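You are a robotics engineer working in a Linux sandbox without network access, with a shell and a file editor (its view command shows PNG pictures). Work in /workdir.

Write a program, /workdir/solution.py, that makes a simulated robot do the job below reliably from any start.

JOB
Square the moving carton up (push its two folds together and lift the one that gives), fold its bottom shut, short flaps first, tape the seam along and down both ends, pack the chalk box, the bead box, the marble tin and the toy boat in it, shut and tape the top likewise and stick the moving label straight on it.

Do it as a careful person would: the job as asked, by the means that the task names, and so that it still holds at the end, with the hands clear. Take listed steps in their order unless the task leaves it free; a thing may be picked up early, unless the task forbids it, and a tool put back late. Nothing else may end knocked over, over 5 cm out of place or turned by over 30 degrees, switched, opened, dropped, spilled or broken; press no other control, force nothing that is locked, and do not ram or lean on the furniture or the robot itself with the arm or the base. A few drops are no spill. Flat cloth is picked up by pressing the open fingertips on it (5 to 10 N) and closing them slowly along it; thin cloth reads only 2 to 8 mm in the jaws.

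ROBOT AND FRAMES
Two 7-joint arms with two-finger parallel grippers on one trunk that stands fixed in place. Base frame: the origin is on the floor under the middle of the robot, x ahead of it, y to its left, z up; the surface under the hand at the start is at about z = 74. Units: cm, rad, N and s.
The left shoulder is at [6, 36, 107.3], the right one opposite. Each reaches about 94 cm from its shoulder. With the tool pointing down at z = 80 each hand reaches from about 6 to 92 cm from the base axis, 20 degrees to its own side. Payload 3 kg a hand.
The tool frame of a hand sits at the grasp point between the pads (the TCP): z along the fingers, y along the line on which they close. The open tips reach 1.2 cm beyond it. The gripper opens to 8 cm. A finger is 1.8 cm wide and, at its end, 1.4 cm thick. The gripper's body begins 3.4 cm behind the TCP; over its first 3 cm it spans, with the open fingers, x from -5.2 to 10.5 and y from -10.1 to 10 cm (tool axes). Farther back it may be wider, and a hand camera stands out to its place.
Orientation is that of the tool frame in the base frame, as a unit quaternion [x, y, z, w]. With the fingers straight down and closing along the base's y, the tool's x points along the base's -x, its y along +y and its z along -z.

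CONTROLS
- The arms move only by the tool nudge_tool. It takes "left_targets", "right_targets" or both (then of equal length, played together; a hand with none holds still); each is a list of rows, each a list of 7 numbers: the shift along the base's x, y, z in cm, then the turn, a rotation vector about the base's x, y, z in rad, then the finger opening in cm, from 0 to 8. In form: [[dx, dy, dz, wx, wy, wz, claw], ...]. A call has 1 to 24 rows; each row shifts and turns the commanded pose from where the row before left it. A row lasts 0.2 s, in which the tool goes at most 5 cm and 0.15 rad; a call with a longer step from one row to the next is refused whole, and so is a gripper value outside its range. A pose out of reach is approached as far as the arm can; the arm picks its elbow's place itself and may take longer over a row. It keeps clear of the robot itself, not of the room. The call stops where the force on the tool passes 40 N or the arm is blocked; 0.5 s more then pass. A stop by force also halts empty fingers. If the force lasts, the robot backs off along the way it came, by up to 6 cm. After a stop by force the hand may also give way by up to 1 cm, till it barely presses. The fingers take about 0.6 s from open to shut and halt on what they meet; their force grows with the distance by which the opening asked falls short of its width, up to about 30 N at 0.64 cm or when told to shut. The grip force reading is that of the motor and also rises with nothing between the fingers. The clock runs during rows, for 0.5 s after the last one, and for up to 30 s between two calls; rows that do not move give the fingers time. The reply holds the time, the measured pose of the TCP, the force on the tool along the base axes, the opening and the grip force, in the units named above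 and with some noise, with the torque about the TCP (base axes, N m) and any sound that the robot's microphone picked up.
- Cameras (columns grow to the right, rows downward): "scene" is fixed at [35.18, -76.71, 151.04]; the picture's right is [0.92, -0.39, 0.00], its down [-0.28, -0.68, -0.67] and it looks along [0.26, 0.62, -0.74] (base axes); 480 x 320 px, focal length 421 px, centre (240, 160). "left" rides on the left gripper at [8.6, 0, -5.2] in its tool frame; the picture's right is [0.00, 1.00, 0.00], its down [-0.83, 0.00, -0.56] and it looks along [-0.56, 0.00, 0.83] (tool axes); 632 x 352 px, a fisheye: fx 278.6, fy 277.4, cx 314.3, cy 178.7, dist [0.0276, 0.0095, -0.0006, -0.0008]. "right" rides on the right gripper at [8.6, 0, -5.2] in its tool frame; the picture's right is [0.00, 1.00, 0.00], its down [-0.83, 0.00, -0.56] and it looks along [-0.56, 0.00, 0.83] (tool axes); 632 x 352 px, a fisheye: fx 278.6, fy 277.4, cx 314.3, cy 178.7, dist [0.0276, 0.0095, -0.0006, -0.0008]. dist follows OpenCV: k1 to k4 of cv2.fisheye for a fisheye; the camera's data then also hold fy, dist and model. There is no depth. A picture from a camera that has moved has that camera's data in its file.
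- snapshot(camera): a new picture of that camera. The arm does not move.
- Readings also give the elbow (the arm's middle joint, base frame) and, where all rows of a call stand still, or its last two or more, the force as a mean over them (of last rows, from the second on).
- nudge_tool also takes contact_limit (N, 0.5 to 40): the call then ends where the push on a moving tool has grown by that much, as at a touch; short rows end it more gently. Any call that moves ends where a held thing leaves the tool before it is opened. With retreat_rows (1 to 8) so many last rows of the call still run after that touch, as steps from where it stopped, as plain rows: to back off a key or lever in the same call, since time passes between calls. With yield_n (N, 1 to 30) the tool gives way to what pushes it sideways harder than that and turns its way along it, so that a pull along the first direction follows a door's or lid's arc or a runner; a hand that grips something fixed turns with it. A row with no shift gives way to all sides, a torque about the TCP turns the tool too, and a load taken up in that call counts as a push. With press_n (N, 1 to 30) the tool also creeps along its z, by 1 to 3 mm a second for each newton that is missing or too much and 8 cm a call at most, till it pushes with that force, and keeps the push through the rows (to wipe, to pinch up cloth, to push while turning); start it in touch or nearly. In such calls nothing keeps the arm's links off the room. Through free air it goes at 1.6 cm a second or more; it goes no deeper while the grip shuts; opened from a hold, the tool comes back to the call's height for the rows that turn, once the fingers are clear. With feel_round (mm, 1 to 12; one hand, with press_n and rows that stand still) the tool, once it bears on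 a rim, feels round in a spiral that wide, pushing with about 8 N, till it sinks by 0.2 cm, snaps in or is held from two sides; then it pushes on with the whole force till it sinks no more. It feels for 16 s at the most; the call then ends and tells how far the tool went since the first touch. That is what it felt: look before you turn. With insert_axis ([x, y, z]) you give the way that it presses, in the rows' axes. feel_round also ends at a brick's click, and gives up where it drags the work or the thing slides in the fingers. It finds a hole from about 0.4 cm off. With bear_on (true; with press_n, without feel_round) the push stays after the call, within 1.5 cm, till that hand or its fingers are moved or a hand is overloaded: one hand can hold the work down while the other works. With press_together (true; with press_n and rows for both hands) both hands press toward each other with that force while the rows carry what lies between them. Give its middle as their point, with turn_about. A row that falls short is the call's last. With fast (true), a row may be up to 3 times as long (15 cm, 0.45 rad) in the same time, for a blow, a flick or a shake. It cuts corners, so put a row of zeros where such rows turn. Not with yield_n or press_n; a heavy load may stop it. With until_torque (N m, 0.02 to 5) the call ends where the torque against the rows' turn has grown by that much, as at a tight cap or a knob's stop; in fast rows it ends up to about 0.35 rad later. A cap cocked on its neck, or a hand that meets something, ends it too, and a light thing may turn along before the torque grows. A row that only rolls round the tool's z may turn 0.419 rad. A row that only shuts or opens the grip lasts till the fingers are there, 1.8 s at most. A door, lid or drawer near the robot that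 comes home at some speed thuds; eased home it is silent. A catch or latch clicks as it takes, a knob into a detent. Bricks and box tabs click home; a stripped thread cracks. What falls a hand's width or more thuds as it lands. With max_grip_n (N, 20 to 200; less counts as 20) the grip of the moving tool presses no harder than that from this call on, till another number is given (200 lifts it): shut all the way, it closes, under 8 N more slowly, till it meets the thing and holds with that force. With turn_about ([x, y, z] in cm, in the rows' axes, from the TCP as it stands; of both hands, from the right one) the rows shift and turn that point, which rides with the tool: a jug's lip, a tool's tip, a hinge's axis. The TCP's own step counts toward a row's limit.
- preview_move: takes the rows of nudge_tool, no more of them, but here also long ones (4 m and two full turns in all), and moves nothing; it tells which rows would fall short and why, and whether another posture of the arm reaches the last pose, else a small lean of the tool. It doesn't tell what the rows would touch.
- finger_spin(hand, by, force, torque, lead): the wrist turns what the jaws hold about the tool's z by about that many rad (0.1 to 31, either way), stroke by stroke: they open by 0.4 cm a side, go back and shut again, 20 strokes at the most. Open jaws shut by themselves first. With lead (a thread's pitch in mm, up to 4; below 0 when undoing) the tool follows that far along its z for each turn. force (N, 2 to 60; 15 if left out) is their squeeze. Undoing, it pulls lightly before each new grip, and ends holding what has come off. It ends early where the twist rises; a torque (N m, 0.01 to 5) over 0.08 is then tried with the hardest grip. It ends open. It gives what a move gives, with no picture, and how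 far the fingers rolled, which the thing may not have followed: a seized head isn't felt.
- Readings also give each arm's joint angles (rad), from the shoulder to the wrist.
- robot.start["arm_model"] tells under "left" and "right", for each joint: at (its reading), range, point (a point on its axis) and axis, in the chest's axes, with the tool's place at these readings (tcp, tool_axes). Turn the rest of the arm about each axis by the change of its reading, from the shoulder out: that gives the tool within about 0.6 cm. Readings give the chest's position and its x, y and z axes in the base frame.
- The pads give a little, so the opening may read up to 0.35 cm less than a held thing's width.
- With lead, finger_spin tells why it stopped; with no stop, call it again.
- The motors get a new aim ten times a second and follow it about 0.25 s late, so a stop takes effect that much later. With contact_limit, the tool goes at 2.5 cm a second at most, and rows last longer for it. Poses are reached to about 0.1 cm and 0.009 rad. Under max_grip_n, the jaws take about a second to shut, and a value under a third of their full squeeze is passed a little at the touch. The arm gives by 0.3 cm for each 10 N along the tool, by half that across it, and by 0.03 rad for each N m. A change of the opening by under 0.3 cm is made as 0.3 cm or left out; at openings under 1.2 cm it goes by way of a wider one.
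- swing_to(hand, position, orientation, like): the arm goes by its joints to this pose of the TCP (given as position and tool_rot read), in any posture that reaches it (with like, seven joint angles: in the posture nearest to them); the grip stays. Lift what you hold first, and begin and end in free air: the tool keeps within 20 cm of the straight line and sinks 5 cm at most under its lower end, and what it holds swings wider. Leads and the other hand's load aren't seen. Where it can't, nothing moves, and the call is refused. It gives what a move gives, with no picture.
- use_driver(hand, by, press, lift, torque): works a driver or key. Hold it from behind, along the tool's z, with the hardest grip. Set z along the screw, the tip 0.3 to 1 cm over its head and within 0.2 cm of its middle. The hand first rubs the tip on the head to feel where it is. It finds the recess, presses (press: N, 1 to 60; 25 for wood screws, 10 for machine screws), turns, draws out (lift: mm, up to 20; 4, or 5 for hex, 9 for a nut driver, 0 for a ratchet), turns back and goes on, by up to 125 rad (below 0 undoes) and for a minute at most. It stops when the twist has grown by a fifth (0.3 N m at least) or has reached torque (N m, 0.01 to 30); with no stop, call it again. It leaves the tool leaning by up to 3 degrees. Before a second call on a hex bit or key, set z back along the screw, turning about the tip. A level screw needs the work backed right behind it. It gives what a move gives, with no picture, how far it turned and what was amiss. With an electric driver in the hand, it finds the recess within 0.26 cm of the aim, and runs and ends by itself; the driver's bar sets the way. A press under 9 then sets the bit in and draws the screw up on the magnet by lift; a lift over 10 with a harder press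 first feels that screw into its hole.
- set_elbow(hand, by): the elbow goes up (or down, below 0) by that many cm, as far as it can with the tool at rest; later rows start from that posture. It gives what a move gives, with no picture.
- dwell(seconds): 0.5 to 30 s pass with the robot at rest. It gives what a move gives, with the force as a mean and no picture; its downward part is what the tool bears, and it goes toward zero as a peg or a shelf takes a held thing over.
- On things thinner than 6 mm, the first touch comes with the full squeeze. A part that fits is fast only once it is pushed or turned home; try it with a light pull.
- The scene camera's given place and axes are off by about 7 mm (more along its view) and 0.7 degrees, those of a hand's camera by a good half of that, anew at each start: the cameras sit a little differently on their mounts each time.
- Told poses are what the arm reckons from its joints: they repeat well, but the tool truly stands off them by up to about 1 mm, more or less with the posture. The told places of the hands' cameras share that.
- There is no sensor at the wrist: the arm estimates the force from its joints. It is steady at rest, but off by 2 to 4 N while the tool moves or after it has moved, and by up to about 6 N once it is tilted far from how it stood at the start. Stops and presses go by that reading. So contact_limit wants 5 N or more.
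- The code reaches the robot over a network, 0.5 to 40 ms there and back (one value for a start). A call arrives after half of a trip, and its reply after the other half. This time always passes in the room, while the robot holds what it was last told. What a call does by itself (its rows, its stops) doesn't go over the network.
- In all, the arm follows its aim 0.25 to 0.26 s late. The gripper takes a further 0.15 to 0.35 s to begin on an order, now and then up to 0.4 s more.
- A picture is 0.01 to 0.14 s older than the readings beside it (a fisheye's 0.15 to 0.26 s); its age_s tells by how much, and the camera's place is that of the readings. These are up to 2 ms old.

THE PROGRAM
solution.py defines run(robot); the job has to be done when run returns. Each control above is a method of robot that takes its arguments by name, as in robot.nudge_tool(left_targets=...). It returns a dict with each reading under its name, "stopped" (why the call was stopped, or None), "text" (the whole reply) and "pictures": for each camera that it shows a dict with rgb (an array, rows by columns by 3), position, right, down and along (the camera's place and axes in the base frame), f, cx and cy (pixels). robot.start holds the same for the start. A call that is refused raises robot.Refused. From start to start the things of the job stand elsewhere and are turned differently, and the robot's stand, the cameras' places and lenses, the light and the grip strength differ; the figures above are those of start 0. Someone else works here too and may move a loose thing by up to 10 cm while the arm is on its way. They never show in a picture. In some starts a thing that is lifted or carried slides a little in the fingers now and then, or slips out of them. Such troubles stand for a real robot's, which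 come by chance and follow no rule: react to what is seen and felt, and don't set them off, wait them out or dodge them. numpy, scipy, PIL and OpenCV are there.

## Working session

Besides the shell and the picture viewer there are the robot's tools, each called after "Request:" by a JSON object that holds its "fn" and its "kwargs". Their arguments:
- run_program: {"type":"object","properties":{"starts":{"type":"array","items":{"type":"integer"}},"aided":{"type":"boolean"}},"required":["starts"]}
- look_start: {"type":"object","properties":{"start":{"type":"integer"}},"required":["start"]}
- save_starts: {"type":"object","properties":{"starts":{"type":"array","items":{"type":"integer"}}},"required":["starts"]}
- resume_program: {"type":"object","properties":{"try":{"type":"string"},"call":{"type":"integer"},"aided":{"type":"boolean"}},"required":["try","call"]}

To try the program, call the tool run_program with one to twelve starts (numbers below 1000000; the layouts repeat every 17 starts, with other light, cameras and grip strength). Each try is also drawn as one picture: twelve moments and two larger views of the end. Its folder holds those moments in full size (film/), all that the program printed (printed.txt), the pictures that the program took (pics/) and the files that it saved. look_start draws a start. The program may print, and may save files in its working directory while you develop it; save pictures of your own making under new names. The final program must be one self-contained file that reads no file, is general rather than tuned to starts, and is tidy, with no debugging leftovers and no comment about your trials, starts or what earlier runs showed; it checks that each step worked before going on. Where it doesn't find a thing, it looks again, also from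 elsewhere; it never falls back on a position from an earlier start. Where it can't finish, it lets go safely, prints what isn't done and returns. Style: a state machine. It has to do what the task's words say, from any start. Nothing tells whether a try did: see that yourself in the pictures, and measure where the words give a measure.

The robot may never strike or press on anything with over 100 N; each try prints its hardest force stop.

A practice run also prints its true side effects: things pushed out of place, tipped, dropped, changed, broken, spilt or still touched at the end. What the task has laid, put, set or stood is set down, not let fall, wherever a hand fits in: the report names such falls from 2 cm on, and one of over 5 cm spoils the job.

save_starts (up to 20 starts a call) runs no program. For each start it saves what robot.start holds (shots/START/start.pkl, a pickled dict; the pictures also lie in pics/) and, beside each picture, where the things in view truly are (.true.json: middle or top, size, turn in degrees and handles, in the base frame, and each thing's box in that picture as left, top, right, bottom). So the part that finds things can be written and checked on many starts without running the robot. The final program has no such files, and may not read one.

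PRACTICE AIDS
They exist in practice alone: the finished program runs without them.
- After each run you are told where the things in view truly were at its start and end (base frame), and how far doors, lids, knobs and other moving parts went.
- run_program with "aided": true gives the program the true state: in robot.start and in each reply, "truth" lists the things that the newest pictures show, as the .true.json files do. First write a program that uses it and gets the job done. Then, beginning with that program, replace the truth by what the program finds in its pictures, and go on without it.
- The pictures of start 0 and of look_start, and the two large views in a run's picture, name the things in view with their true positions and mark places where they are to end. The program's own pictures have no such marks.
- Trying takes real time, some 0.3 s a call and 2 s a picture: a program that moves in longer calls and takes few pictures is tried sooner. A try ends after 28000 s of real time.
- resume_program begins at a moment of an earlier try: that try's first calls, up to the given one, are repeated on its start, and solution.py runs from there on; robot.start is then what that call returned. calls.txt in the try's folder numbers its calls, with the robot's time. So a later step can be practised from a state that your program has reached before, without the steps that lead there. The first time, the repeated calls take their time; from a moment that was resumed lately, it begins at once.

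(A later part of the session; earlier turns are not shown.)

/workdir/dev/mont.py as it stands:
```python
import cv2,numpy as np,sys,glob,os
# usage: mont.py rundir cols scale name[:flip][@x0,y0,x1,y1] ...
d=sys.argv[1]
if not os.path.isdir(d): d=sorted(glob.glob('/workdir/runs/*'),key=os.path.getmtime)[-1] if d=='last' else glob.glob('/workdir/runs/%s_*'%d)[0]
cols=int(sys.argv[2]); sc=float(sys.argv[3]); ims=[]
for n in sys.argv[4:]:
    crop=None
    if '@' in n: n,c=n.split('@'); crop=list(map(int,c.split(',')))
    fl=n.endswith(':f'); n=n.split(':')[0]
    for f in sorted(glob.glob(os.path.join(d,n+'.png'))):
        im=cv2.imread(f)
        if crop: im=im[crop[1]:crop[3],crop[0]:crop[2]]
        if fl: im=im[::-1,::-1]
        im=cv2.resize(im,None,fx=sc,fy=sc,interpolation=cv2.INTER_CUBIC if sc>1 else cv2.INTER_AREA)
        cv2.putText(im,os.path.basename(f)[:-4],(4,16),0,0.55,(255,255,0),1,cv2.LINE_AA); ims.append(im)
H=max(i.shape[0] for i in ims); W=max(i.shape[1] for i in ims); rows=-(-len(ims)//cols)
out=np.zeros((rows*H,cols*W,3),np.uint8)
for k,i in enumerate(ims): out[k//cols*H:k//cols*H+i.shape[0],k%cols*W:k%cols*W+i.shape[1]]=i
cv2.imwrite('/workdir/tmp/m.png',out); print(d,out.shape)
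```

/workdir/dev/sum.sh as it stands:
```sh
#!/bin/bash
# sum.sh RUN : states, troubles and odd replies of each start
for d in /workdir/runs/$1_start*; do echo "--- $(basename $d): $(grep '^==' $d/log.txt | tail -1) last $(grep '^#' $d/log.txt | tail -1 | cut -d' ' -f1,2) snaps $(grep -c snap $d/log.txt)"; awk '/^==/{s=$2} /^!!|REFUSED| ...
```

Request:
{"fn": "run_program", "kwargs": {"starts": [85,87,88,91,94,95,99,100,96,103], "aided": true}}

```text
start 85: the program ran to its end; ended at 813 s after 628 calls; force stops 3, the hardest at 40 N; side effects: none; picture: runs/070_start85/film.png
truly, at the start (base frame, cm): moving carton middle [61.4, -2.2, 74.2], turned -95.0 degrees; chalk box middle [51.7, 17.0, 76.4], turned -4.0 degrees; moving carton inside top [56.9, -1.8, 81.8], turned -95.0 degrees; bead box middle [72.8, 25.5, 76.8], turned -4.0 degrees; marble tin middle [62.6, 25.2, 76.8], turned -91.0 degrees; toy boat middle [67.3, 16.6, 77.0], turned -5.0 degrees; moving label middle [68.9, -52.4, 82.6], turned -91.0 degrees; small yellow play board middle [61.4, 26.6, 74.5], turned -91.0 degrees; moving carton back bottom flap middle [51.1, -16.3, 75.1], turned to 0.0 degrees (shut 90.0, open 0.0); moving carton right bottom flap middle [51.2, -19.8, 74.4], turned to -0.0 degrees (shut 90.0, open 0.0); moving carton back wall middle [60.0, -17.1, 75.1], turned to 178.0 degrees (shut 90.0, open 0.0); moving carton right wall middle [59.6, -20.7, 74.4], turned to 2.0 degrees (shut 90.0, open 0.0); moving carton front bottom flap middle [52.5, -1.4, 74.2], turned to 0.0 degrees (shut 90.0, open 0.0); moving carton left wall middle [61.7, 1.3, 74.8], turned to 2.0 degrees (shut 90.0, open 0.0); moving carton left bottom flap middle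 [53.3, 2.1, 74.8], turned to 0.0 degrees (shut 90.0, open 0.0); moving carton left top flap middle [70.2, 0.5, 74.8], turned to 0.0 degrees (shut 90.0, open 0.0)
truly, at the end (base frame, cm): moving carton middle [64.6, -7.9, 79.2], turned -62.0 degrees; moving label middle [55.2, -13.7, 84.5], turned 28.0 degrees; moving carton left top flap middle [54.6, -5.2, 83.9], turned to 89.7 degrees (shut 90.0, open 0.0); moving carton right top flap middle [61.3, -18.3, 83.9], turned to 89.7 degrees (shut 90.0, open 0.0); moving carton front top flap middle [61.2, -9.7, 84.3], turned to 89.9 degrees (shut 90.0, open 0.0); moving carton back top flap middle [54.7, -13.8, 84.3], turned to 89.6 degrees (shut 90.0, open 0.0); moving carton right wall middle [63.2, -21.6, 79.2], turned to 87.7 degrees (shut 90.0, open 0.0); moving carton left wall middle [52.7, -1.9, 79.2], turned to 87.7 degrees (shut 90.0, open 0.0); moving carton back wall middle [51.3, -15.6, 79.2], turned to 92.3 degrees (shut 90.0, open 0.0); red tape gun middle [61.9, -35.8, 78.0], turned -1.0 degrees; small brown play board middle [62.2, -44.4, 74.5], turned -91.0 degrees; label feeder middle [71.7, -52.4, 78.8], turned -91.0 degrees; moving carton leaflet middle [97.1, -12.1, 87.3], turned -85.0 degrees
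truly, parts that move: moving carton back bottom flap turns from 90 (shut) to 0 (open) degrees: 0 at the start, -28.6 to 90 on the way, 90 at the end; moving carton right bottom flap turns from 90 (shut) to 0 (open) degrees: -0 at the start, -1.2 to 95 on the way, 89.7 at the end; moving carton back wall turns from 90 (shut) to 0 (open) degrees: 178 at the start, 74.1 to 178 on the way, 92.3 at the end; moving carton right wall turns from 90 (shut) to 0 (open) degrees: 2 at the start, 2 to 105.9 on the way, 87.7 at the end; moving carton front bottom flap turns from 90 (shut) to 0 (open) degrees: 0 at the start, -26.5 to 90 on the way, 89.9 at the end; moving carton left wall turns from 90 (shut) to 0 (open) degrees: 2 at the start, 2 to 105.9 on the way, 87.7 at the end; moving carton left bottom flap turns from 90 (shut) to 0 (open) degrees: 0 at the start, -0.2 to 95.9 on the way, 89.7 at the end; moving carton left top flap turns from 90 (shut) to 0 (open) degrees: 0 at the start, -121.4 to 90 on the way, 89.7 at the end
In hold_shut: the flaps are not held shut
In fold_long: a move ended early (stopped in row 5 (right hand): the force on the tool passed its limit at 40 N (the readings are from after the stop); the commanded pose is now the measured one)
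In fold_long: a move ended early (stopped in row 5 (right hand): the force on the tool passed its limit at 40 N (the readings are from after the stop); the commanded pose is now the measured one)
In fold_long: a move ended early (stopped in row 5 (right hand): the force on the tool passed its limit at 40 N (the readings are from after the stop); the commanded pose is now the measured one)

start 87: the program ran to its end; ended at 734 s after 560 calls; force stops 0; side effects: none; picture: runs/070_start87/film.png
truly, at the start (base frame, cm): moving carton middle [48.2, 5.6, 74.2], turned -72.0 degrees; chalk box middle [42.5, 29.0, 76.4], turned -4.0 degrees; moving carton inside top [43.9, 4.2, 81.8], turned -72.0 degrees; bead box middle [63.6, 37.4, 76.8], turned -4.0 degrees; marble tin middle [53.4, 37.1, 76.8], turned -91.0 degrees; toy boat middle [58.1, 28.5, 77.0], turned -5.0 degrees; moving label middle [63.1, -44.9, 82.6], turned -87.0 degrees; small yellow play board middle [52.1, 38.6, 74.5], turned -91.0 degrees; moving carton back top flap middle [61.3, -5.9, 75.1], turned to 0.0 degrees (shut 90.0, open 0.0); red tape gun middle [55.0, -29.0, 78.0], turned 3.0 degrees; moving carton left top flap middle [55.2, 11.6, 74.8], turned to 0.0 degrees (shut 90.0, open 0.0); moving carton back wall middle [52.8, -8.7, 75.1], turned to 178.0 degrees (shut 90.0, open 0.0); moving carton left wall middle [47.1, 8.9, 74.8], turned to 2.0 degrees (shut 90.0, open 0.0); moving carton left bottom flap middle [39.0, 6.3, 74.8], turned to 0.0 degrees (shut 90.0, open 0.0); moving carton front top flap middle [56.6, 8.3, 74.2], turned to 0.0 degrees (shut 90.0, open 0.0); moving carton right bottom flap middle [45.8, -14.6, 74.4], turned to -0.0 degrees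 (shut 90.0, open 0.0)
truly, at the end (base frame, cm): moving carton middle [64.4, 0.5, 79.2], turned -54.0 degrees; moving label middle [55.7, -6.5, 84.8], turned 36.0 degrees; moving carton right top flap middle [62.6, -10.4, 83.9], turned to 89.6 degrees (shut 90.0, open 0.0); moving carton left top flap middle [54.1, 1.7, 83.9], turned to 89.6 degrees (shut 90.0, open 0.0); moving carton back top flap middle [55.4, -6.9, 84.5], turned to 86.7 degrees (shut 90.0, open 0.0); moving carton front top flap middle [61.3, -1.8, 84.5], turned to 87.2 degrees (shut 90.0, open 0.0); moving carton right wall middle [65.0, -13.4, 79.2], turned to 87.4 degrees (shut 90.0, open 0.0); moving carton left wall middle [51.7, 4.7, 79.2], turned to 87.4 degrees (shut 90.0, open 0.0); moving carton back wall middle [52.4, -9.1, 79.2], turned to 92.6 degrees (shut 90.0, open 0.0); red tape gun middle [54.9, -28.7, 78.0], turned 3.0 degrees; moving carton leaflet middle [92.0, 5.7, 87.3], turned -98.0 degrees; small brown play board middle [55.8, -37.5, 74.5], turned -87.0 degrees; label feeder middle [65.9, -44.7, 78.8], turned -87.0 degrees
truly, parts that move: moving carton back top flap turns from 90 (shut) to 0 (open) degrees: 0 at the start, -125.8 to 86.7 on the way, 86.7 at the end; moving carton left top flap turns from 90 (shut) to 0 (open) degrees: 0 at the start, -120.3 to 90.1 on the way, 89.6 at the end; moving carton back wall turns from 90 (shut) to 0 (open) degrees: 178 at the start, 75.8 to 178 on the way, 92.6 at the end; moving carton left wall turns from 90 (shut) to 0 (open) degrees: 2 at the start, 2 to 104.3 on the way, 87.4 at the end; moving carton left bottom flap turns from 90 (shut) to 0 (open) degrees: 0 at the start, -1.5 to 95.9 on the way, 89.7 at the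 end; moving carton front top flap turns from 90 (shut) to 0 (open) degrees: 0 at the start, -122.8 to 87.3 on the way, 87.2 at the end; moving carton right bottom flap turns from 90 (shut) to 0 (open) degrees: -0 at the start, -1.4 to 96.6 on the way, 89.7 at the end; moving carton front bottom flap turns from 90 (shut) to 0 (open) degrees: 0 at the start, -27.9 to 90 on the way, 90 at the end
In take_toy: the marble tin is no longer where it was

start 88: the program ran to its end; ended at 769 s after 578 calls; force stops 0; side effects: none; picture: runs/070_start88/film.png
truly, at the start (base frame, cm): moving carton middle [65.5, 13.1, 74.2], turned -96.0 degrees; chalk box middle [52.5, 32.3, 76.4], turned -3.0 degrees; moving carton inside top [61.1, 13.5, 81.8], turned -96.0 degrees; bead box middle [73.5, 41.0, 76.8], turned -3.0 degrees; marble tin middle [63.3, 40.6, 76.8], turned -90.0 degrees; toy boat middle [68.1, 32.0, 77.0], turned -4.0 degrees; moving label middle [70.0, -37.1, 82.6], turned -92.0 degrees; moving carton back bottom flap middle [55.2, -1.0, 75.1], turned to 0.0 degrees (shut 90.0, open 0.0); small yellow play board middle [62.0, 42.0, 74.5], turned -90.0 degrees; moving carton back wall middle [64.1, -1.8, 75.1], turned to 178.0 degrees (shut 90.0, open 0.0); red tape gun middle [63.5, -20.5, 78.0], turned -2.0 degrees; moving carton front bottom flap middle [56.7, 14.0, 74.2], turned to 0.0 degrees (shut 90.0, open 0.0); moving carton left bottom flap middle [57.4, 17.4, 74.8], turned to 0.0 degrees (shut 90.0, open 0.0); moving carton back top flap middle [72.9, -2.7, 75.1], turned to 0.0 degrees (shut 90.0, open 0.0); moving carton left wall middle [65.9, 16.6, 74.8], turned to 2.0 degrees (shut 90.0, open 0.0); small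 brown play board middle [63.3, -29.0, 74.5], turned -92.0 degrees
truly, at the end (base frame, cm): moving carton middle [63.8, 9.3, 79.2], turned -49.0 degrees; moving label middle [55.8, 1.5, 84.8], turned 41.0 degrees; moving carton left top flap middle [53.5, 9.7, 83.9], turned to 89.6 degrees (shut 90.0, open 0.0); moving carton right top flap middle [62.9, -1.7, 83.9], turned to 89.6 degrees (shut 90.0, open 0.0); moving carton front top flap middle [60.9, 6.8, 84.6], turned to 86.2 degrees (shut 90.0, open 0.0); moving carton back top flap middle [55.5, 1.2, 84.5], turned to 86.4 degrees (shut 90.0, open 0.0); moving carton left wall middle [50.9, 12.5, 79.2], turned to 87.4 degrees (shut 90.0, open 0.0); moving carton right wall middle [65.5, -4.5, 79.2], turned to 87.4 degrees (shut 90.0, open 0.0); moving carton back wall middle [52.6, -1.3, 79.2], turned to 92.6 degrees (shut 90.0, open 0.0); red tape gun middle [63.5, -20.2, 78.0], turned -2.0 degrees; small brown play board middle [63.3, -29.0, 74.5], turned -92.0 degrees; moving carton leaflet middle [93.7, 16.1, 87.3], turned -89.0 degrees; label feeder middle [72.6, -37.2, 78.8], turned -92.0 degrees
truly, parts that move: moving carton back bottom flap turns from 90 (shut) to 0 (open) degrees: 0 at the start, -28.8 to 90.1 on the way, 90 at the end; moving carton back wall turns from 90 (shut) to 0 (open) degrees: 178 at the start, 78.7 to 178 on the way, 92.6 at the end; moving carton front bottom flap turns from 90 (shut) to 0 (open) degrees: 0 at the start, -27 to 90 on the way, 90 at the end; moving carton left bottom flap turns from 90 (shut) to 0 (open) degrees: 0 at the start, -1.5 to 96.8 on the way, 89.7 at the end; moving carton back top flap turns from 90 (shut) to 0 (open) degrees: 0 at the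 start, -127.5 to 88.3 on the way, 86.4 at the end; moving carton left wall turns from 90 (shut) to 0 (open) degrees: 2 at the start, 2 to 101.4 on the way, 87.4 at the end; moving carton front top flap turns from 90 (shut) to 0 (open) degrees: 0 at the start, -122.9 to 88.1 on the way, 86.2 at the end; moving carton left top flap turns from 90 (shut) to 0 (open) degrees: 0 at the start, -122.8 to 91.5 on the way, 89.6 at the end
In take_gun: what was held has slipped out

start 91: the program ran to its end; ended at 720 s after 552 calls; force stops 0; side effects: none; picture: runs/070_start91/film.png
truly, at the start (base frame, cm): moving carton middle [63.3, 2.5, 74.2], turned -69.0 degrees; chalk box middle [57.5, 22.3, 76.4], turned -3.0 degrees; moving carton inside top [59.1, 0.9, 81.8], turned -69.0 degrees; bead box middle [78.5, 31.0, 76.8], turned -3.0 degrees; marble tin middle [68.3, 30.6, 76.8], turned -90.0 degrees; toy boat middle [73.1, 22.0, 77.0], turned -4.0 degrees; moving label middle [74.2, -50.3, 82.6], turned -92.0 degrees; moving carton back bottom flap middle [60.5, -14.7, 75.1], turned to 0.0 degrees (shut 90.0, open 0.0); red tape gun middle [67.6, -33.7, 78.0], turned -2.0 degrees; moving carton back wall middle [68.7, -11.5, 75.1], turned to 178.0 degrees (shut 90.0, open 0.0); moving carton back top flap middle [77.0, -8.3, 75.1], turned to 0.0 degrees (shut 90.0, open 0.0); small yellow play board middle [67.0, 32.0, 74.5], turned -90.0 degrees; moving carton front bottom flap middle [55.0, -0.7, 74.2], turned to 0.0 degrees (shut 90.0, open 0.0); small brown play board middle [67.5, -42.3, 74.5], turned -92.0 degrees; moving carton left bottom flap middle [54.1, 2.7, 74.8], turned to 0.0 degrees (shut 90.0, open 0.0); moving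 carton left wall middle [62.0, 5.7, 74.8], turned to 2.0 degrees (shut 90.0, open 0.0)
truly, at the end (base frame, cm): moving carton middle [64.1, -4.1, 79.2], turned -57.0 degrees; moving label middle [55.2, -10.5, 84.7], turned 33.0 degrees; moving carton right top flap middle [61.8, -14.7, 84.1], turned to 89.9 degrees (shut 90.0, open 0.0); moving carton left top flap middle [54.0, -2.2, 84.0], turned to 89.9 degrees (shut 90.0, open 0.0); moving carton back top flap middle [54.9, -10.8, 84.5], turned to 90.2 degrees (shut 90.0, open 0.0); moving carton front top flap middle [61.0, -6.1, 84.4], turned to 90.2 degrees (shut 90.0, open 0.0); moving carton right wall middle [63.9, -17.9, 79.4], turned to 87.6 degrees (shut 90.0, open 0.0); moving carton left wall middle [51.8, 0.9, 79.4], turned to 87.6 degrees (shut 90.0, open 0.0); moving carton back wall middle [51.6, -13.0, 79.5], turned to 92.4 degrees (shut 90.0, open 0.0); red tape gun middle [67.4, -33.9, 78.0], turned -2.0 degrees; small brown play board middle [67.6, -42.3, 74.5], turned -92.0 degrees; label feeder middle [76.9, -50.4, 78.8], turned -92.0 degrees
truly, parts that move: moving carton back bottom flap turns from 90 (shut) to 0 (open) degrees: 0 at the start, -26.8 to 89 on the way, 89 at the end; moving carton back wall turns from 90 (shut) to 0 (open) degrees: 178 at the start, 74.3 to 178 on the way, 92.4 at the end; moving carton back top flap turns from 90 (shut) to 0 (open) degrees: 0 at the start, -128.5 to 90.3 on the way, 90.2 at the end; moving carton front bottom flap turns from 90 (shut) to 0 (open) degrees: 0 at the start, -28.8 to 88.5 on the way, 88.5 at the end; moving carton left bottom flap turns from 90 (shut) to 0 (open) degrees: 0 at the start, -0.1 to 96.2 on the way,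 89.7 at the end; moving carton left wall turns from 90 (shut) to 0 (open) degrees: 2 at the start, 2 to 105.7 on the way, 87.6 at the end; moving carton front top flap turns from 90 (shut) to 0 (open) degrees: 0 at the start, -127.2 to 90.4 on the way, 90.2 at the end; moving carton left top flap turns from 90 (shut) to 0 (open) degrees: 0 at the start, -124.4 to 97.7 on the way, 89.9 at the end

start 94: the program ran to its end; ended at 720 s after 546 calls; force stops 0; side effects: none; picture: runs/070_start94/film.png
truly, at the start (base frame, cm): moving carton middle [51.9, -3.8, 74.2], turned -13.0 degrees; chalk box middle [47.4, 18.8, 76.4], turned -3.0 degrees; moving carton inside top [50.9, -8.1, 81.8], turned -13.0 degrees; bead box middle [68.4, 27.4, 76.8], turned -3.0 degrees; marble tin middle [58.2, 27.0, 76.8], turned -90.0 degrees; toy boat middle [63.0, 18.4, 77.0], turned -4.0 degrees; moving label middle [66.9, -53.0, 82.6], turned -90.0 degrees; red tape gun middle [59.6, -36.8, 78.0], turned 0.0 degrees; moving carton back bottom flap middle [64.5, -15.8, 75.1], turned to 0.0 degrees (shut 90.0, open 0.0); small yellow play board middle [56.9, 28.4, 74.5], turned -90.0 degrees; small brown play board middle [59.9, -45.3, 74.5], turned -90.0 degrees; moving carton front bottom flap middle [49.9, -12.4, 74.2], turned to 0.0 degrees (shut 90.0, open 0.0); moving carton back wall middle [66.5, -7.1, 75.1], turned to 178.0 degrees (shut 90.0, open 0.0); moving carton left bottom flap middle [46.6, -11.2, 74.8], turned to 0.0 degrees (shut 90.0, open 0.0); label feeder middle [69.5, -53.0, 78.8], turned -90.0 degrees; tennis ball middle [80.9, 42.9, 77.3], turned 94.0 degrees
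truly, at the end (base frame, cm): moving carton middle [64.2, -7.3, 79.6], turned -60.0 degrees; moving label middle [54.7, -13.5, 84.6], turned 30.0 degrees; moving carton left top flap middle [54.1, -5.0, 84.1], turned to 89.7 degrees (shut 90.0, open 0.0); moving carton right top flap middle [61.2, -18.0, 84.1], turned to 89.7 degrees (shut 90.0, open 0.0); moving carton front top flap middle [60.8, -9.3, 84.6], turned to 89.9 degrees (shut 90.0, open 0.0); moving carton back top flap middle [54.4, -13.7, 84.4], turned to 89.6 degrees (shut 90.0, open 0.0); moving carton right wall middle [63.3, -21.1, 79.4], turned to 87.5 degrees (shut 90.0, open 0.0); moving carton left wall middle [52.1, -1.8, 79.4], turned to 87.5 degrees (shut 90.0, open 0.0); moving carton back wall middle [51.2, -15.6, 79.2], turned to 92.5 degrees (shut 90.0, open 0.0); red tape gun middle [59.3, -36.8, 78.0], turned 1.0 degrees; small brown play board middle [60.0, -45.3, 74.5], turned -89.0 degrees; label feeder middle [69.7, -53.0, 78.8], turned -89.0 degrees
truly, parts that move: moving carton back bottom flap turns from 90 (shut) to 0 (open) degrees: 0 at the start, -26.9 to 88.7 on the way, 88.7 at the end; moving carton front bottom flap turns from 90 (shut) to 0 (open) degrees: 0 at the start, -28.7 to 89.2 on the way, 88.6 at the end; moving carton back wall turns from 90 (shut) to 0 (open) degrees: 178 at the start, 77.6 to 178 on the way, 92.5 at the end; moving carton left bottom flap turns from 90 (shut) to 0 (open) degrees: 0 at the start, -0.7 to 95.8 on the way, 89.6 at the end; moving carton left wall turns from 90 (shut) to 0 (open) degrees: 2 at the start, 2 to 102.4 on the way, 87.5 at the end; moving carton back top flap turns from 90 (shut) to 0 (open) degrees: 0 at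 the start, -128.8 to 90 on the way, 89.6 at the end; moving carton left top flap turns from 90 (shut) to 0 (open) degrees: 0 at the start, -124.2 to 101.5 on the way, 89.7 at the end; moving carton front top flap turns from 90 (shut) to 0 (open) degrees: 0 at the start, -125.6 to 90 on the way, 89.9 at the end

start 95: the program ran to its end; ended at 108 s after 107 calls; force stops 0; side effects: none; picture: runs/070_start95/film.png
truly, at the start (base frame, cm): moving carton middle [66.1, 11.4, 74.2], turned -84.0 degrees; chalk box middle [54.6, 59.0, 76.4], turned -103.0 degrees; moving carton inside top [61.6, 10.9, 81.8], turned -84.0 degrees; bead box middle [59.3, 36.8, 76.8], turned -103.0 degrees; marble tin middle [60.8, 46.9, 76.8], turned 170.0 degrees; toy boat middle [51.4, 43.8, 77.0], turned -104.0 degrees; moving label middle [72.9, -40.4, 82.6], turned -86.0 degrees; moving carton back bottom flap middle [58.8, -4.5, 75.1], turned to 0.0 degrees (shut 90.0, open 0.0); moving carton right bottom flap middle [59.6, -7.9, 74.4], turned to -0.0 degrees (shut 90.0, open 0.0); moving carton back wall middle [67.7, -3.5, 75.1], turned to 178.0 degrees (shut 90.0, open 0.0); moving carton front bottom flap middle [57.2, 10.4, 74.2], turned to 0.0 degrees (shut 90.0, open 0.0); moving carton left bottom flap middle [57.3, 14.0, 74.8], turned to 0.0 degrees (shut 90.0, open 0.0); red tape gun middle [64.5, -24.6, 78.0], turned 4.0 degrees; moving carton left wall middle [65.7, 14.9, 74.8], turned to 2.0 degrees (shut 90.0, open 0.0); moving carton back top flap middle [76.5, -2.6, 75.1], turned to 0.0 degrees (shut 90.0, open 0.0); small brown play board middle [65.3, -33.1, 74.5], turned -86.0 degrees
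truly, at the end (base frame, cm): chalk box middle [54.6, 59.0, 76.4], turned -103.0 degrees; moving carton inside top [61.6, 10.9, 81.8], turned -84.0 degrees; bead box middle [59.3, 36.8, 76.8], turned -103.0 degrees; marble tin middle [60.8, 46.9, 76.8], turned 170.0 degrees; toy boat middle [51.4, 43.8, 77.0], turned -104.0 degrees; moving label middle [72.9, -40.4, 82.6], turned -86.0 degrees
truly, parts that move: moving carton back bottom flap turns from 90 (shut) to 0 (open) degrees: 0 at the start, 0 to 0 on the way, 0 at the end; moving carton right bottom flap turns from 90 (shut) to 0 (open) degrees: -0 at the start, -0 to -0 on the way, -0 at the end; moving carton back wall turns from 90 (shut) to 0 (open) degrees: 178 at the start, 178 to 178 on the way, 178 at the end; moving carton front bottom flap turns from 90 (shut) to 0 (open) degrees: 0 at the start, 0 to 0 on the way, 0 at the end; moving carton left bottom flap turns from 90 (shut) to 0 (open) degrees: 0 at the start, 0 to 0 on the way, 0 at the end; moving carton left wall turns from 90 (shut) to 0 (open) degrees: 2 at the start, 2 to 2 on the way, 2 at the end; moving carton back top flap turns from 90 (shut) to 0 (open) degrees: 0 at the start, 0 to 0 on the way, 0 at the end; moving carton left top flap turns from 90 (shut) to 0 (open) degrees: 0 at the start, 0 to 0 on the way, 0 at the end
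In survey: the views of the table disagree
In survey: the views of the table disagree
In survey: the views of the table disagree
In survey: the views of the table disagree
In survey: the views of the table disagree
Not done: squaring the carton up, shutting and taping the bottom, packing the chalk box, packing the bead box, packing the marble tin, packing the toy boat, shutting and taping the top, sticking the label on

start 99: the program ran to its end; ended at 721 s after 545 calls; force stops 0; side effects: none; picture: runs/070_start99/film.png
truly, at the start (base frame, cm): moving carton middle [60.6, -2.2, 74.2], turned -93.0 degrees; chalk box middle [52.5, 17.3, 76.4], turned -3.0 degrees; moving carton inside top [56.1, -2.0, 81.8], turned -93.0 degrees; bead box middle [73.5, 26.0, 76.8], turned -3.0 degrees; marble tin middle [63.3, 25.6, 76.8], turned -90.0 degrees; toy boat middle [68.1, 17.0, 77.0], turned -4.0 degrees; moving label middle [70.8, -53.4, 82.6], turned -94.0 degrees; moving carton back bottom flap middle [50.8, -16.7, 75.1], turned to 0.0 degrees (shut 90.0, open 0.0); moving carton back wall middle [59.7, -17.2, 75.1], turned to 178.0 degrees (shut 90.0, open 0.0); small yellow play board middle [62.0, 27.0, 74.5], turned -90.0 degrees; red tape gun middle [64.8, -36.5, 78.0], turned -4.0 degrees; moving carton back top flap middle [68.6, -17.7, 75.1], turned to 0.0 degrees (shut 90.0, open 0.0); moving carton front bottom flap middle [51.7, -1.7, 74.2], turned to 0.0 degrees (shut 90.0, open 0.0); moving carton left bottom flap middle [52.3, 1.7, 74.8], turned to 0.0 degrees (shut 90.0, open 0.0); moving carton left wall middle [60.8, 1.3, 74.8], turned to 2.0 degrees (shut 90.0, open 0.0); small brown play board middle [64.4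, -45.1, 74.5], turned -94.0 degrees
truly, at the end (base frame, cm): moving carton middle [64.1, -6.7, 79.2], turned -64.0 degrees; moving label middle [54.2, -11.8, 84.5], turned 27.0 degrees; moving carton left top flap middle [54.2, -3.7, 83.9], turned to 89.7 degrees (shut 90.0, open 0.0); moving carton right top flap middle [60.5, -17.1, 83.9], turned to 89.7 degrees (shut 90.0, open 0.0); moving carton front top flap middle [60.7, -8.4, 84.3], turned to 89.9 degrees (shut 90.0, open 0.0); moving carton back top flap middle [54.0, -12.4, 84.3], turned to 89.8 degrees (shut 90.0, open 0.0); moving carton left wall middle [52.4, -0.4, 79.2], turned to 87.4 degrees (shut 90.0, open 0.0); moving carton right wall middle [62.3, -20.4, 79.2], turned to 87.4 degrees (shut 90.0, open 0.0); moving carton back wall middle [50.6, -14.1, 79.2], turned to 92.6 degrees (shut 90.0, open 0.0); red tape gun middle [64.4, -36.2, 78.0], turned -3.0 degrees; small brown play board middle [64.4, -45.1, 74.5], turned -94.0 degrees; label feeder middle [73.4, -53.6, 78.8], turned -94.0 degrees
truly, parts that move: moving carton back bottom flap turns from 90 (shut) to 0 (open) degrees: 0 at the start, -25 to 90.3 on the way, 90 at the end; moving carton back wall turns from 90 (shut) to 0 (open) degrees: 178 at the start, 73.3 to 178 on the way, 92.6 at the end; moving carton back top flap turns from 90 (shut) to 0 (open) degrees: 0 at the start, -126.7 to 89.9 on the way, 89.8 at the end; moving carton front bottom flap turns from 90 (shut) to 0 (open) degrees: 0 at the start, -25.4 to 90.3 on the way, 90 at the end; moving carton left bottom flap turns from 90 (shut) to 0 (open) degrees: 0 at the start, -1.5 to 91.7 on the way, 89.7 at the end; moving carton left wall turns from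 90 (shut) to 0 (open) degrees: 2 at the start, 2 to 106.8 on the way, 87.4 at the end; moving carton front top flap turns from 90 (shut) to 0 (open) degrees: 0 at the start, -124 to 90 on the way, 89.9 at the end; moving carton left top flap turns from 90 (shut) to 0 (open) degrees: 0 at the start, -124.2 to 89.7 on the way, 89.7 at the end

start 100: the program ran to its end; ended at 726 s after 549 calls; force stops 0; side effects: none; picture: runs/070_start100/film.png
truly, at the start (base frame, cm): moving carton middle [61.0, 2.5, 74.2], turned -90.0 degrees; chalk box middle [51.3, 43.5, 76.4], turned -89.0 degrees; moving carton inside top [56.5, 2.5, 81.8], turned -90.0 degrees; bead box middle [61.5, 23.2, 76.8], turned -89.0 degrees; marble tin middle [60.4, 33.3, 76.8], turned -176.0 degrees; toy boat middle [52.2, 27.9, 77.0], turned -90.0 degrees; moving label middle [71.2, -46.3, 82.6], turned -86.0 degrees; moving carton back wall middle [61.0, -12.5, 75.1], turned to 178.0 degrees (shut 90.0, open 0.0); moving carton back top flap middle [69.9, -12.5, 75.1], turned to 0.0 degrees (shut 90.0, open 0.0); red tape gun middle [62.8, -30.6, 78.0], turned 4.0 degrees; moving carton back bottom flap middle [52.1, -12.5, 75.1], turned to 0.0 degrees (shut 90.0, open 0.0); moving carton front top flap middle [69.9, 2.5, 74.2], turned to 0.0 degrees (shut 90.0, open 0.0); small yellow play board middle [61.7, 34.7, 74.5], turned -176.0 degrees; moving carton left top flap middle [69.5, 6.0, 74.8], turned to 0.0 degrees (shut 90.0, open 0.0); moving carton left wall middle [61.0, 6.0, 74.8], turned to 2.0 degrees (shut 90.0, open 0.0); moving carton front bottom flap middle [52.1, 2.5, 74.2], turned to 0.0 degrees (shut 90.0, open 0.0)
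truly, at the end (base frame, cm): moving carton middle [64.2, -1.9, 79.2], turned -57.0 degrees; moving label middle [55.3, -8.4, 84.6], turned 34.0 degrees; moving carton right top flap middle [61.9, -12.6, 83.9], turned to 89.6 degrees (shut 90.0, open 0.0); moving carton left top flap middle [54.0, -0.2, 83.9], turned to 89.6 degrees (shut 90.0, open 0.0); moving carton back top flap middle [54.9, -8.8, 84.4], turned to 88.4 degrees (shut 90.0, open 0.0); moving carton front top flap middle [61.0, -4.0, 84.4], turned to 88.5 degrees (shut 90.0, open 0.0); moving carton right wall middle [64.1, -15.7, 79.2], turned to 87.5 degrees (shut 90.0, open 0.0); moving carton left wall middle [51.8, 2.9, 79.2], turned to 87.5 degrees (shut 90.0, open 0.0); moving carton back wall middle [51.7, -10.9, 79.2], turned to 92.5 degrees (shut 90.0, open 0.0); red tape gun middle [62.6, -30.5, 78.0], turned 5.0 degrees; small brown play board middle [63.7, -39.1, 74.5], turned -85.0 degrees; label feeder middle [73.9, -46.1, 78.8], turned -85.0 degrees; moving carton leaflet middle [94.4, 2.2, 87.3], turned -81.0 degrees
truly, parts that move: moving carton back wall turns from 90 (shut) to 0 (open) degrees: 178 at the start, 76.3 to 178 on the way, 92.5 at the end; moving carton back top flap turns from 90 (shut) to 0 (open) degrees: 0 at the start, -126.7 to 88.5 on the way, 88.4 at the end; moving carton back bottom flap turns from 90 (shut) to 0 (open) degrees: 0 at the start, -28.2 to 90.3 on the way, 90 at the end; moving carton front top flap turns from 90 (shut) to 0 (open) degrees: 0 at the start, -122.9 to 88.6 on the way, 88.5 at the end; moving carton left top flap turns from 90 (shut) to 0 (open) degrees: 0 at the start, -121.9 to 91.9 on the way, 89.6 at the end; moving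 carton left wall turns from 90 (shut) to 0 (open) degrees: 2 at the start, 2 to 103.7 on the way, 87.5 at the end; moving carton front bottom flap turns from 90 (shut) to 0 (open) degrees: 0 at the start, -27.4 to 90.3 on the way, 90 at the end; moving carton left bottom flap turns from 90 (shut) to 0 (open) degrees: 0 at the start, -0.9 to 96.9 on the way, 89.7 at the end

start 96: the program ran to its end; ended at 719 s after 552 calls; force stops 0; side effects: none; picture: runs/070_start96/film.png
truly, at the start (base frame, cm): moving carton middle [61.1, -1.1, 74.2], turned -90.0 degrees; chalk box middle [52.5, 17.3, 76.4], turned -3.0 degrees; moving carton inside top [56.6, -1.1, 81.8], turned -90.0 degrees; bead box middle [73.5, 26.0, 76.8], turned -3.0 degrees; marble tin middle [63.3, 25.6, 76.8], turned -90.0 degrees; toy boat middle [68.1, 17.0, 77.0], turned -4.0 degrees; moving label middle [68.7, -52.0, 82.6], turned -93.0 degrees; moving carton back wall middle [61.0, -16.1, 75.1], turned to 178.0 degrees (shut 90.0, open 0.0); moving carton back bottom flap middle [52.1, -16.1, 75.1], turned to 0.0 degrees (shut 90.0, open 0.0); moving carton right wall middle [61.0, -19.7, 74.4], turned to 2.0 degrees (shut 90.0, open 0.0); moving carton right bottom flap middle [52.5, -19.6, 74.4], turned to -0.0 degrees (shut 90.0, open 0.0); red tape gun middle [62.3, -35.4, 78.0], turned -3.0 degrees; moving carton back top flap middle [69.9, -16.2, 75.1], turned to 0.0 degrees (shut 90.0, open 0.0); moving carton front bottom flap middle [52.2, -1.1, 74.2], turned to 0.0 degrees (shut 90.0, open 0.0); moving carton left wall middle [61.1, 2.4, 74.8], turned to 2.0 degrees (shut 90.0, open 0.0); moving carton left bottom flap middle [52.6, 2.4, 74.8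], turned to 0.0 degrees (shut 90.0, open 0.0)
truly, at the end (base frame, cm): moving carton middle [64.1, -6.3, 79.3], turned -59.0 degrees; moving label middle [54.8, -12.5, 84.6], turned 31.0 degrees; moving carton right top flap middle [61.3, -16.9, 84.0], turned to 89.7 degrees (shut 90.0, open 0.0); moving carton left top flap middle [54.0, -4.1, 84.0], turned to 89.7 degrees (shut 90.0, open 0.0); moving carton back top flap middle [54.5, -12.7, 84.3], turned to 89.5 degrees (shut 90.0, open 0.0); moving carton front top flap middle [60.8, -8.2, 84.3], turned to 89.9 degrees (shut 90.0, open 0.0); moving carton right wall middle [63.4, -20.1, 79.3], turned to 87.5 degrees (shut 90.0, open 0.0); moving carton left wall middle [51.9, -0.9, 79.3], turned to 87.5 degrees (shut 90.0, open 0.0); moving carton back wall middle [51.2, -14.7, 79.2], turned to 92.5 degrees (shut 90.0, open 0.0); red tape gun middle [62.2, -35.1, 78.0], turned -2.0 degrees; small brown play board middle [62.3, -44.0, 74.5], turned -92.0 degrees; label feeder middle [71.6, -52.2, 78.8], turned -92.0 degrees
truly, parts that move: moving carton back wall turns from 90 (shut) to 0 (open) degrees: 178 at the start, 75.9 to 178 on the way, 92.5 at the end; moving carton back bottom flap turns from 90 (shut) to 0 (open) degrees: 0 at the start, -28.2 to 89.8 on the way, 89.8 at the end; moving carton right wall turns from 90 (shut) to 0 (open) degrees: 2 at the start, 2 to 104.1 on the way, 87.5 at the end; moving carton right bottom flap turns from 90 (shut) to 0 (open) degrees: -0 at the start, -1.5 to 95.7 on the way, 89.7 at the end; moving carton back top flap turns from 90 (shut) to 0 (open) degrees: 0 at the start, -126.5 to 89.6 on the way, 89.5 at the end; moving carton front bottom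 flap turns from 90 (shut) to 0 (open) degrees: 0 at the start, -27.7 to 89.8 on the way, 89.8 at the end; moving carton left wall turns from 90 (shut) to 0 (open) degrees: 2 at the start, 2 to 104.1 on the way, 87.5 at the end; moving carton left bottom flap turns from 90 (shut) to 0 (open) degrees: 0 at the start, -1.2 to 96.1 on the way, 89.7 at the end

start 103: the program ran to its end; ended at 705 s after 532 calls; force stops 0; side effects: none; picture: runs/070_start103/film.png
truly, at the start (base frame, cm): moving carton middle [67.8, -7.1, 74.2], turned -84.0 degrees; chalk box middle [78.0, 14.8, 76.4], turned 77.0 degrees; moving carton inside top [63.4, -7.5, 81.8], turned -84.0 degrees; bead box middle [72.9, 36.9, 76.8], turned 77.0 degrees; marble tin middle [71.6, 26.8, 76.8], turned -10.0 degrees; toy boat middle [80.9, 30.1, 77.0], turned 76.0 degrees; moving label middle [80.7, -58.0, 82.6], turned -90.0 degrees; moving carton back bottom flap middle [60.5, -22.9, 75.1], turned to 0.0 degrees (shut 90.0, open 0.0); moving carton front bottom flap middle [59.0, -8.0, 74.2], turned to 0.0 degrees (shut 90.0, open 0.0); moving carton left bottom flap middle [59.0, -4.5, 74.8], turned to 0.0 degrees (shut 90.0, open 0.0); small yellow play board middle [70.0, 25.7, 74.5], turned -10.0 degrees; moving carton back wall middle [69.4, -22.0, 75.1], turned to 178.0 degrees (shut 90.0, open 0.0); moving carton left wall middle [67.5, -3.6, 74.8], turned to 2.0 degrees (shut 90.0, open 0.0); moving carton left top flap middle [75.9, -2.7, 74.8], turned to 0.0 degrees (shut 90.0, open 0.0); moving carton back top flap middle [78.2, -21.1, 75.1], turned to 0.0 degrees (shut 90.0, open 0.0); moving carton front top flap middle [76.7, -6.2, 74.2],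 turned to 0.0 degrees (shut 90.0, open 0.0)
truly, at the end (base frame, cm): moving carton middle [71.1, -7.0, 79.2], turned -62.0 degrees; moving label middle [61.8, -12.6, 84.8], turned 28.0 degrees; moving carton right top flap middle [67.8, -17.3, 84.2], turned to 89.7 degrees (shut 90.0, open 0.0); moving carton left top flap middle [61.3, -4.1, 84.1], turned to 89.7 degrees (shut 90.0, open 0.0); moving carton back top flap middle [61.3, -12.8, 84.6], turned to 89.8 degrees (shut 90.0, open 0.0); moving carton front top flap middle [67.9, -8.7, 84.4], turned to 89.9 degrees (shut 90.0, open 0.0); moving carton right wall middle [69.6, -20.7, 79.5], turned to 87.7 degrees (shut 90.0, open 0.0); moving carton left wall middle [59.3, -0.9, 79.5], turned to 87.7 degrees (shut 90.0, open 0.0); moving carton back wall middle [57.8, -14.6, 79.7], turned to 92.3 degrees (shut 90.0, open 0.0); red tape gun middle [73.0, -41.3, 78.0], turned 0.0 degrees; small yellow play board middle [70.1, 25.9, 74.5], turned -9.0 degrees; small brown play board middle [73.9, -50.2, 74.5], turned -90.0 degrees
truly, parts that move: moving carton back bottom flap turns from 90 (shut) to 0 (open) degrees: 0 at the start, -28 to 88.3 on the way, 88.3 at the end; moving carton front bottom flap turns from 90 (shut) to 0 (open) degrees: 0 at the start, -28.3 to 89.4 on the way, 88.3 at the end; moving carton left bottom flap turns from 90 (shut) to 0 (open) degrees: 0 at the start, -0.6 to 97.6 on the way, 89.6 at the end; moving carton back wall turns from 90 (shut) to 0 (open) degrees: 178 at the start, 88.5 to 178 on the way, 92.3 at the end; moving carton left wall turns from 90 (shut) to 0 (open) degrees: 2 at the start, 2 to 91.5 on the way, 87.7 at the end; moving carton left top flap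 turns from 90 (shut) to 0 (open) degrees: 0 at the start, -127.3 to 94.2 on the way, 89.7 at the end; moving carton back top flap turns from 90 (shut) to 0 (open) degrees: 0 at the start, -128.9 to 90 on the way, 89.8 at the end; moving carton front top flap turns from 90 (shut) to 0 (open) degrees: 0 at the start, -129.5 to 90 on the way, 89.9 at the end
```

```bash
cd /workdir && grep -v "^#" runs/070_start95/log.txt | cut -c1-200 | head -30; python3 dev/mont.py runs/070_start95 2 1 '0[0-3]*survey*'; dev/sum.sh 070 2>/dev/null | head -60
```

```text
== survey 0 0s
   fit [67.0 3.9 -83.5] 0.58 [62.4 48.0 79.4] 0.66 [65.6 -33.4 4.6] 0.78
   fit [67.0 3.7 -83.8] 0.47 [62.4 48.0 79.1] 0.68 [65.5 -33.5 4.6] 0.77
   fit [66.7 3.8 -83.8] 0.54 [62.3 48.0 79.5] 0.68 [65.2 -33.3 4.5] 0.79
   A bw=178 lw=2 ([66.1, 11.4, 74.2], -84.0, 0) [61.6, 10.9, 81.8]
!! In survey: the views of the table disagree
== survey 25 30s
   fit [66.7 3.8 -83.7] 0.57 [62.2 47.9 79.2] 0.53 [65.3 -33.3 4.6] 0.79
   fit [66.8 3.7 -83.5] 0.55 [62.2 48.0 79.5] 0.56 [65.3 -33.4 4.2] 0.78
   fit [66.8 3.6 -83.6] 0.56 [62.2 47.9 79.7] 0.55 [65.3 -33.4 4.3] 0.79
   A bw=178 lw=2 ([66.1, 11.4, 74.2], -84.0, 0) [61.6, 10.9, 81.8]
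!! In survey: the views of the table disagree
== survey 46 50s
   fit [66.7 3.6 -83.6] 0.57 [62.2 47.8 79.3] 0.62 [65.3 -33.4 4.7] 0.81
   fit [66.7 3.7 -83.6] 0.50 [62.2 47.9 79.6] 0.66 [65.3 -33.3 4.4] 0.81
   fit [66.8 3.7 -83.6] 0.52 [62.3 48.0 79.7] 0.66 [65.3 -33.3 4.3] 0.81
   A bw=178 lw=2 ([66.1, 11.4, 74.2], -84.0, 0) [61.6, 10.9, 81.8]
!! In survey: the views of the table disagree
== survey 68 71s
   fit [66.0 3.8 -83.0] 0.55 [61.0 47.9 80.3] 0.62 [65.1 -33.0 5.2] 0.80
   fit [66.3 4.0 -82.2] 0.40 [61.1 48.0 80.5] 0.62 [65.1 -33.0 4.6] 0.82
   fit [66.7 3.8 -83.2] 0.49 [61.7 48.0 80.4] 0.67 [65.2 -33.2 4.3] 0.82
   A bw=178 lw=2 ([66.1, 11.4, 74.2], -84.0, 0) [61.6, 10.9, 81.8]
!! In survey: the views of the table disagree
== survey 84 85s
   fit [67.4 3.8 -83.8] 0.63 [62.9 47.9 79.2] 0.63 [65.7 -33.4 4.5] 0.81
   fit [67.1 3.7 -84.4] 0.52 [62.9 47.9 79.2] 0.62 [65.3 -33.5 4.3] 0.82
   fit [66.9 3.9 -83.6] 0.55 [62.3 48.1 79.5] 0.65 [65.4 -33.2 4.4] 0.84
   A lw=2 False [61.6, 10.9, 81.8]
!! In survey: the views of the table disagree
runs/070_start95 (1056, 1264, 3)
--- 070_start100: == check_label 538 718s last #546 726s snaps 2
  pack_toy: #347 456s L[60.4 -12.1 79.7] F[0.1 -0.7 0.5] o5.2 stopped in row 14 (left hand): the force on the tool changed by as much as was asked; the commanded pose now lies on the row's l
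  check_label: #539 preview right hand would fall short: row 1 (row 1: the arm would meet the other arm; short by 0.9 cm and 0.0 rad; no clear posture reaches the last pose from here; it doe
--- 070_start103: == check_label 526 702s last #529 704s snaps 2
  pack_toy: #338 442s L[65.6 -17.0 79.8] F[-0.1 -0.3 0.8] o5.3 stopped in row 14 (left hand): the force on the tool changed by as much as was asked; the commanded pose now lies on the row's 
  tape: #462 613s R[52.1 12.3 99.4] F[2.2 -2.2 -5.8] o2.2 the left forearm leant on something, up to 9 N
  press_label: #515 preview left hand would fall short: row 3 (row 3: the arm would meet the other arm; short by 1.5 cm and 0.0 rad; no clear posture reaches the last pose from here; it does
  check_label: #528 preview right hand would fall short: row 1 (row 1: the arm would meet the other arm; short by 1.0 cm and 0.0 rad; no clear posture reaches the last pose from here; it doe
--- 070_start85: == check_label 622 811s last #625 813s snaps 2
  hold_shut: !! In hold_shut: the flaps are not held shut
  fold_long: #431 551s L[64.4 0.9 92.8] F[-0.7 -0.4 0.3] o0.0 R[53.3 -11.7 85.7] F[-0.2 0.8 4.9] o7.9 stopped in row 5 (right hand): the force on the tool passed its limit at 40 N
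  fold_long: !! In fold_long: a move ended early (stopped in row 5 (right hand): the force on the tool passed its limit at 40 N
  fold_long: #449 570s L[64.9 1.0 92.7] F[0.1 0.6 -0.6] o0.0 R[53.9 -11.6 85.8] F[0.0 -0.1 3.9] o8.0 stopped in row 5 (right hand): the force on the tool passed its limit at 40 N
  fold_long: !! In fold_long: a move ended early (stopped in row 5 (right hand): the force on the tool passed its limit at 40 N
  fold_long: #462 582s L[65.0 1.3 92.8] F[-0.3 -0.1 -0.6] o0.0 R[54.2 -11.4 85.7] F[-1.1 0.2 4.1] o7.9 stopped in row 5 (right hand): the force on the tool passed its limit at 40 N
  fold_long: !! In fold_long: a move ended early (stopped in row 5 (right hand): the force on the tool passed its limit at 40 N
  press_label: #611 preview left hand would fall short: row 3 (row 3: the arm would meet the other arm; short by 1.2 cm and 0.0 rad; no clear posture reaches the last pose from here; it does
  check_label: #624 preview right hand would fall short: row 1 (row 1: the arm would meet the other arm; short by 1.2 cm and 0.0 rad; no clear posture reaches the last pose from here; it doe
--- 070_start87: == check_label 554 732s last #557 734s snaps 2
  take_toy: !! In take_toy: the marble tin is no longer where it was
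  press_label: #543 preview left hand would fall short: row 3 (row 3: the arm would meet the other arm; short by 1.0 cm and 0.0 rad; no clear posture reaches the last pose from here; it does
  check_label: #556 preview right hand would fall short: row 1 (row 1: the arm would meet the other arm; short by 1.2 cm and 0.0 rad; no clear posture reaches the last pose from here; it doe
--- 070_start88: == check_label 571 767s last #574 768s snaps 2
  take_gun: REFUSED swing_to what was held has slipped out
  take_gun: !! In take_gun: what was held has slipped out
  press_label: #560 preview left hand would fall short: row 3 (row 3: the arm would meet the other arm; short by 0.9 cm and 0.0 rad; no clear posture reaches the last pose from here; it does
  check_label: #573 preview right hand would fall short: row 1 (row 1: the arm would meet the other arm; short by 1.0 cm and 0.0 rad; no clear posture reaches the last pose from here; it doe
--- 070_start91: == check_label 546 718s last #549 719s snaps 2
  pack_toy: #304 399s L[58.0 -8.5 77.4] F[-1.1 -0.2 0.9] o5.4 stopped in row 14 (left hand): the force on the tool changed by as much as was asked; the commanded pose now lies on the row's l
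  pack_toy: #329 428s L[53.6 -3.6 79.0] F[-0.2 0.5 2.1] o4.8 stopped in row 14 (left hand): the force on the tool changed by as much as was asked; the commanded pose now lies on the row's li
  pack_toy: #354 458s L[59.9 -14.1 79.9] F[-2.5 -2.0 0.1] o5.2 stopped in row 13 (left hand): the force on the tool changed by as much as was asked; the commanded pose now lies on the row's 
  check_label: #548 preview right hand would fall short: row 1 (row 1: the arm would meet the other arm; short by 1.0 cm and 0.0 rad; no clear posture reaches the last pose from here; it doe
--- 070_start94: == check_label 540 718s last #543 720s snaps 2
  pack_toy: #350 462s L[59.8 -17.4 79.8] F[0.6 -2.0 2.9] o5.3 stopped in row 14 (left hand): the force on the tool changed by as much as was asked; the commanded pose now lies on the row's l
  press_label: #529 preview left hand would fall short: row 3 (row 3: the arm would meet the other arm; short by 0.9 cm and 0.0 rad; no clear posture reaches the last pose from here; it does
  check_label: #542 preview right hand would fall short: row 1 (row 1: the arm would meet the other arm; short by 0.9 cm and 0.0 rad; no clear posture reaches the last pose from here; it doe
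--- 070_start95: == give_up 106 106s last #107 108s snaps 0
  survey: !! In survey: the views of the table disagree
  survey: !! In survey: the views of the table disagree
  survey: !! In survey: the views of the table disagree
  survey: !! In survey: the views of the table disagree
  survey: !! In survey: the views of the table disagree
  give_up: !! Not done: squaring the carton up, shutting and taping the bottom, packing the chalk box, packing the bead box, packing the marble tin, packing the toy boat, shutting and taping
--- 070_start96: == check_label 541 711s last #549 718s snaps 2
  pack_toy: #351 454s L[59.7 -16.1 79.7] F[-1.1 0.0 2.2] o5.2 stopped in row 14 (left hand): the force on the tool changed by as much as was asked; the commanded pose now lies on the row's l
  press_label: #530 preview left hand would fall short: row 3 (row 3: the arm would meet the other arm; short by 0.7 cm and 0.0 rad; no clear posture reaches the last pose from here; it does
  check_label: #542 preview right hand would fall short: row 1 (row 1: the arm would meet the other arm; short by 0.9 cm and 0.0 rad; no clear posture reaches the last pose from here; it doe
--- 070_start99: == check_label 539 719s last #542 721s snaps 2
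  press_label: #528 preview left hand would fall short: row 3 (row 3: the arm would meet the other arm; short by 1.2 cm and 0.0 rad; no clear posture reaches the last pose from here; it does
  check_label: #541 preview right hand would fall short: row 1 (row 1: the arm would meet the other arm; short by 1.2 cm and 0.0 rad; no clear posture reaches the last pose from here; it doe
```

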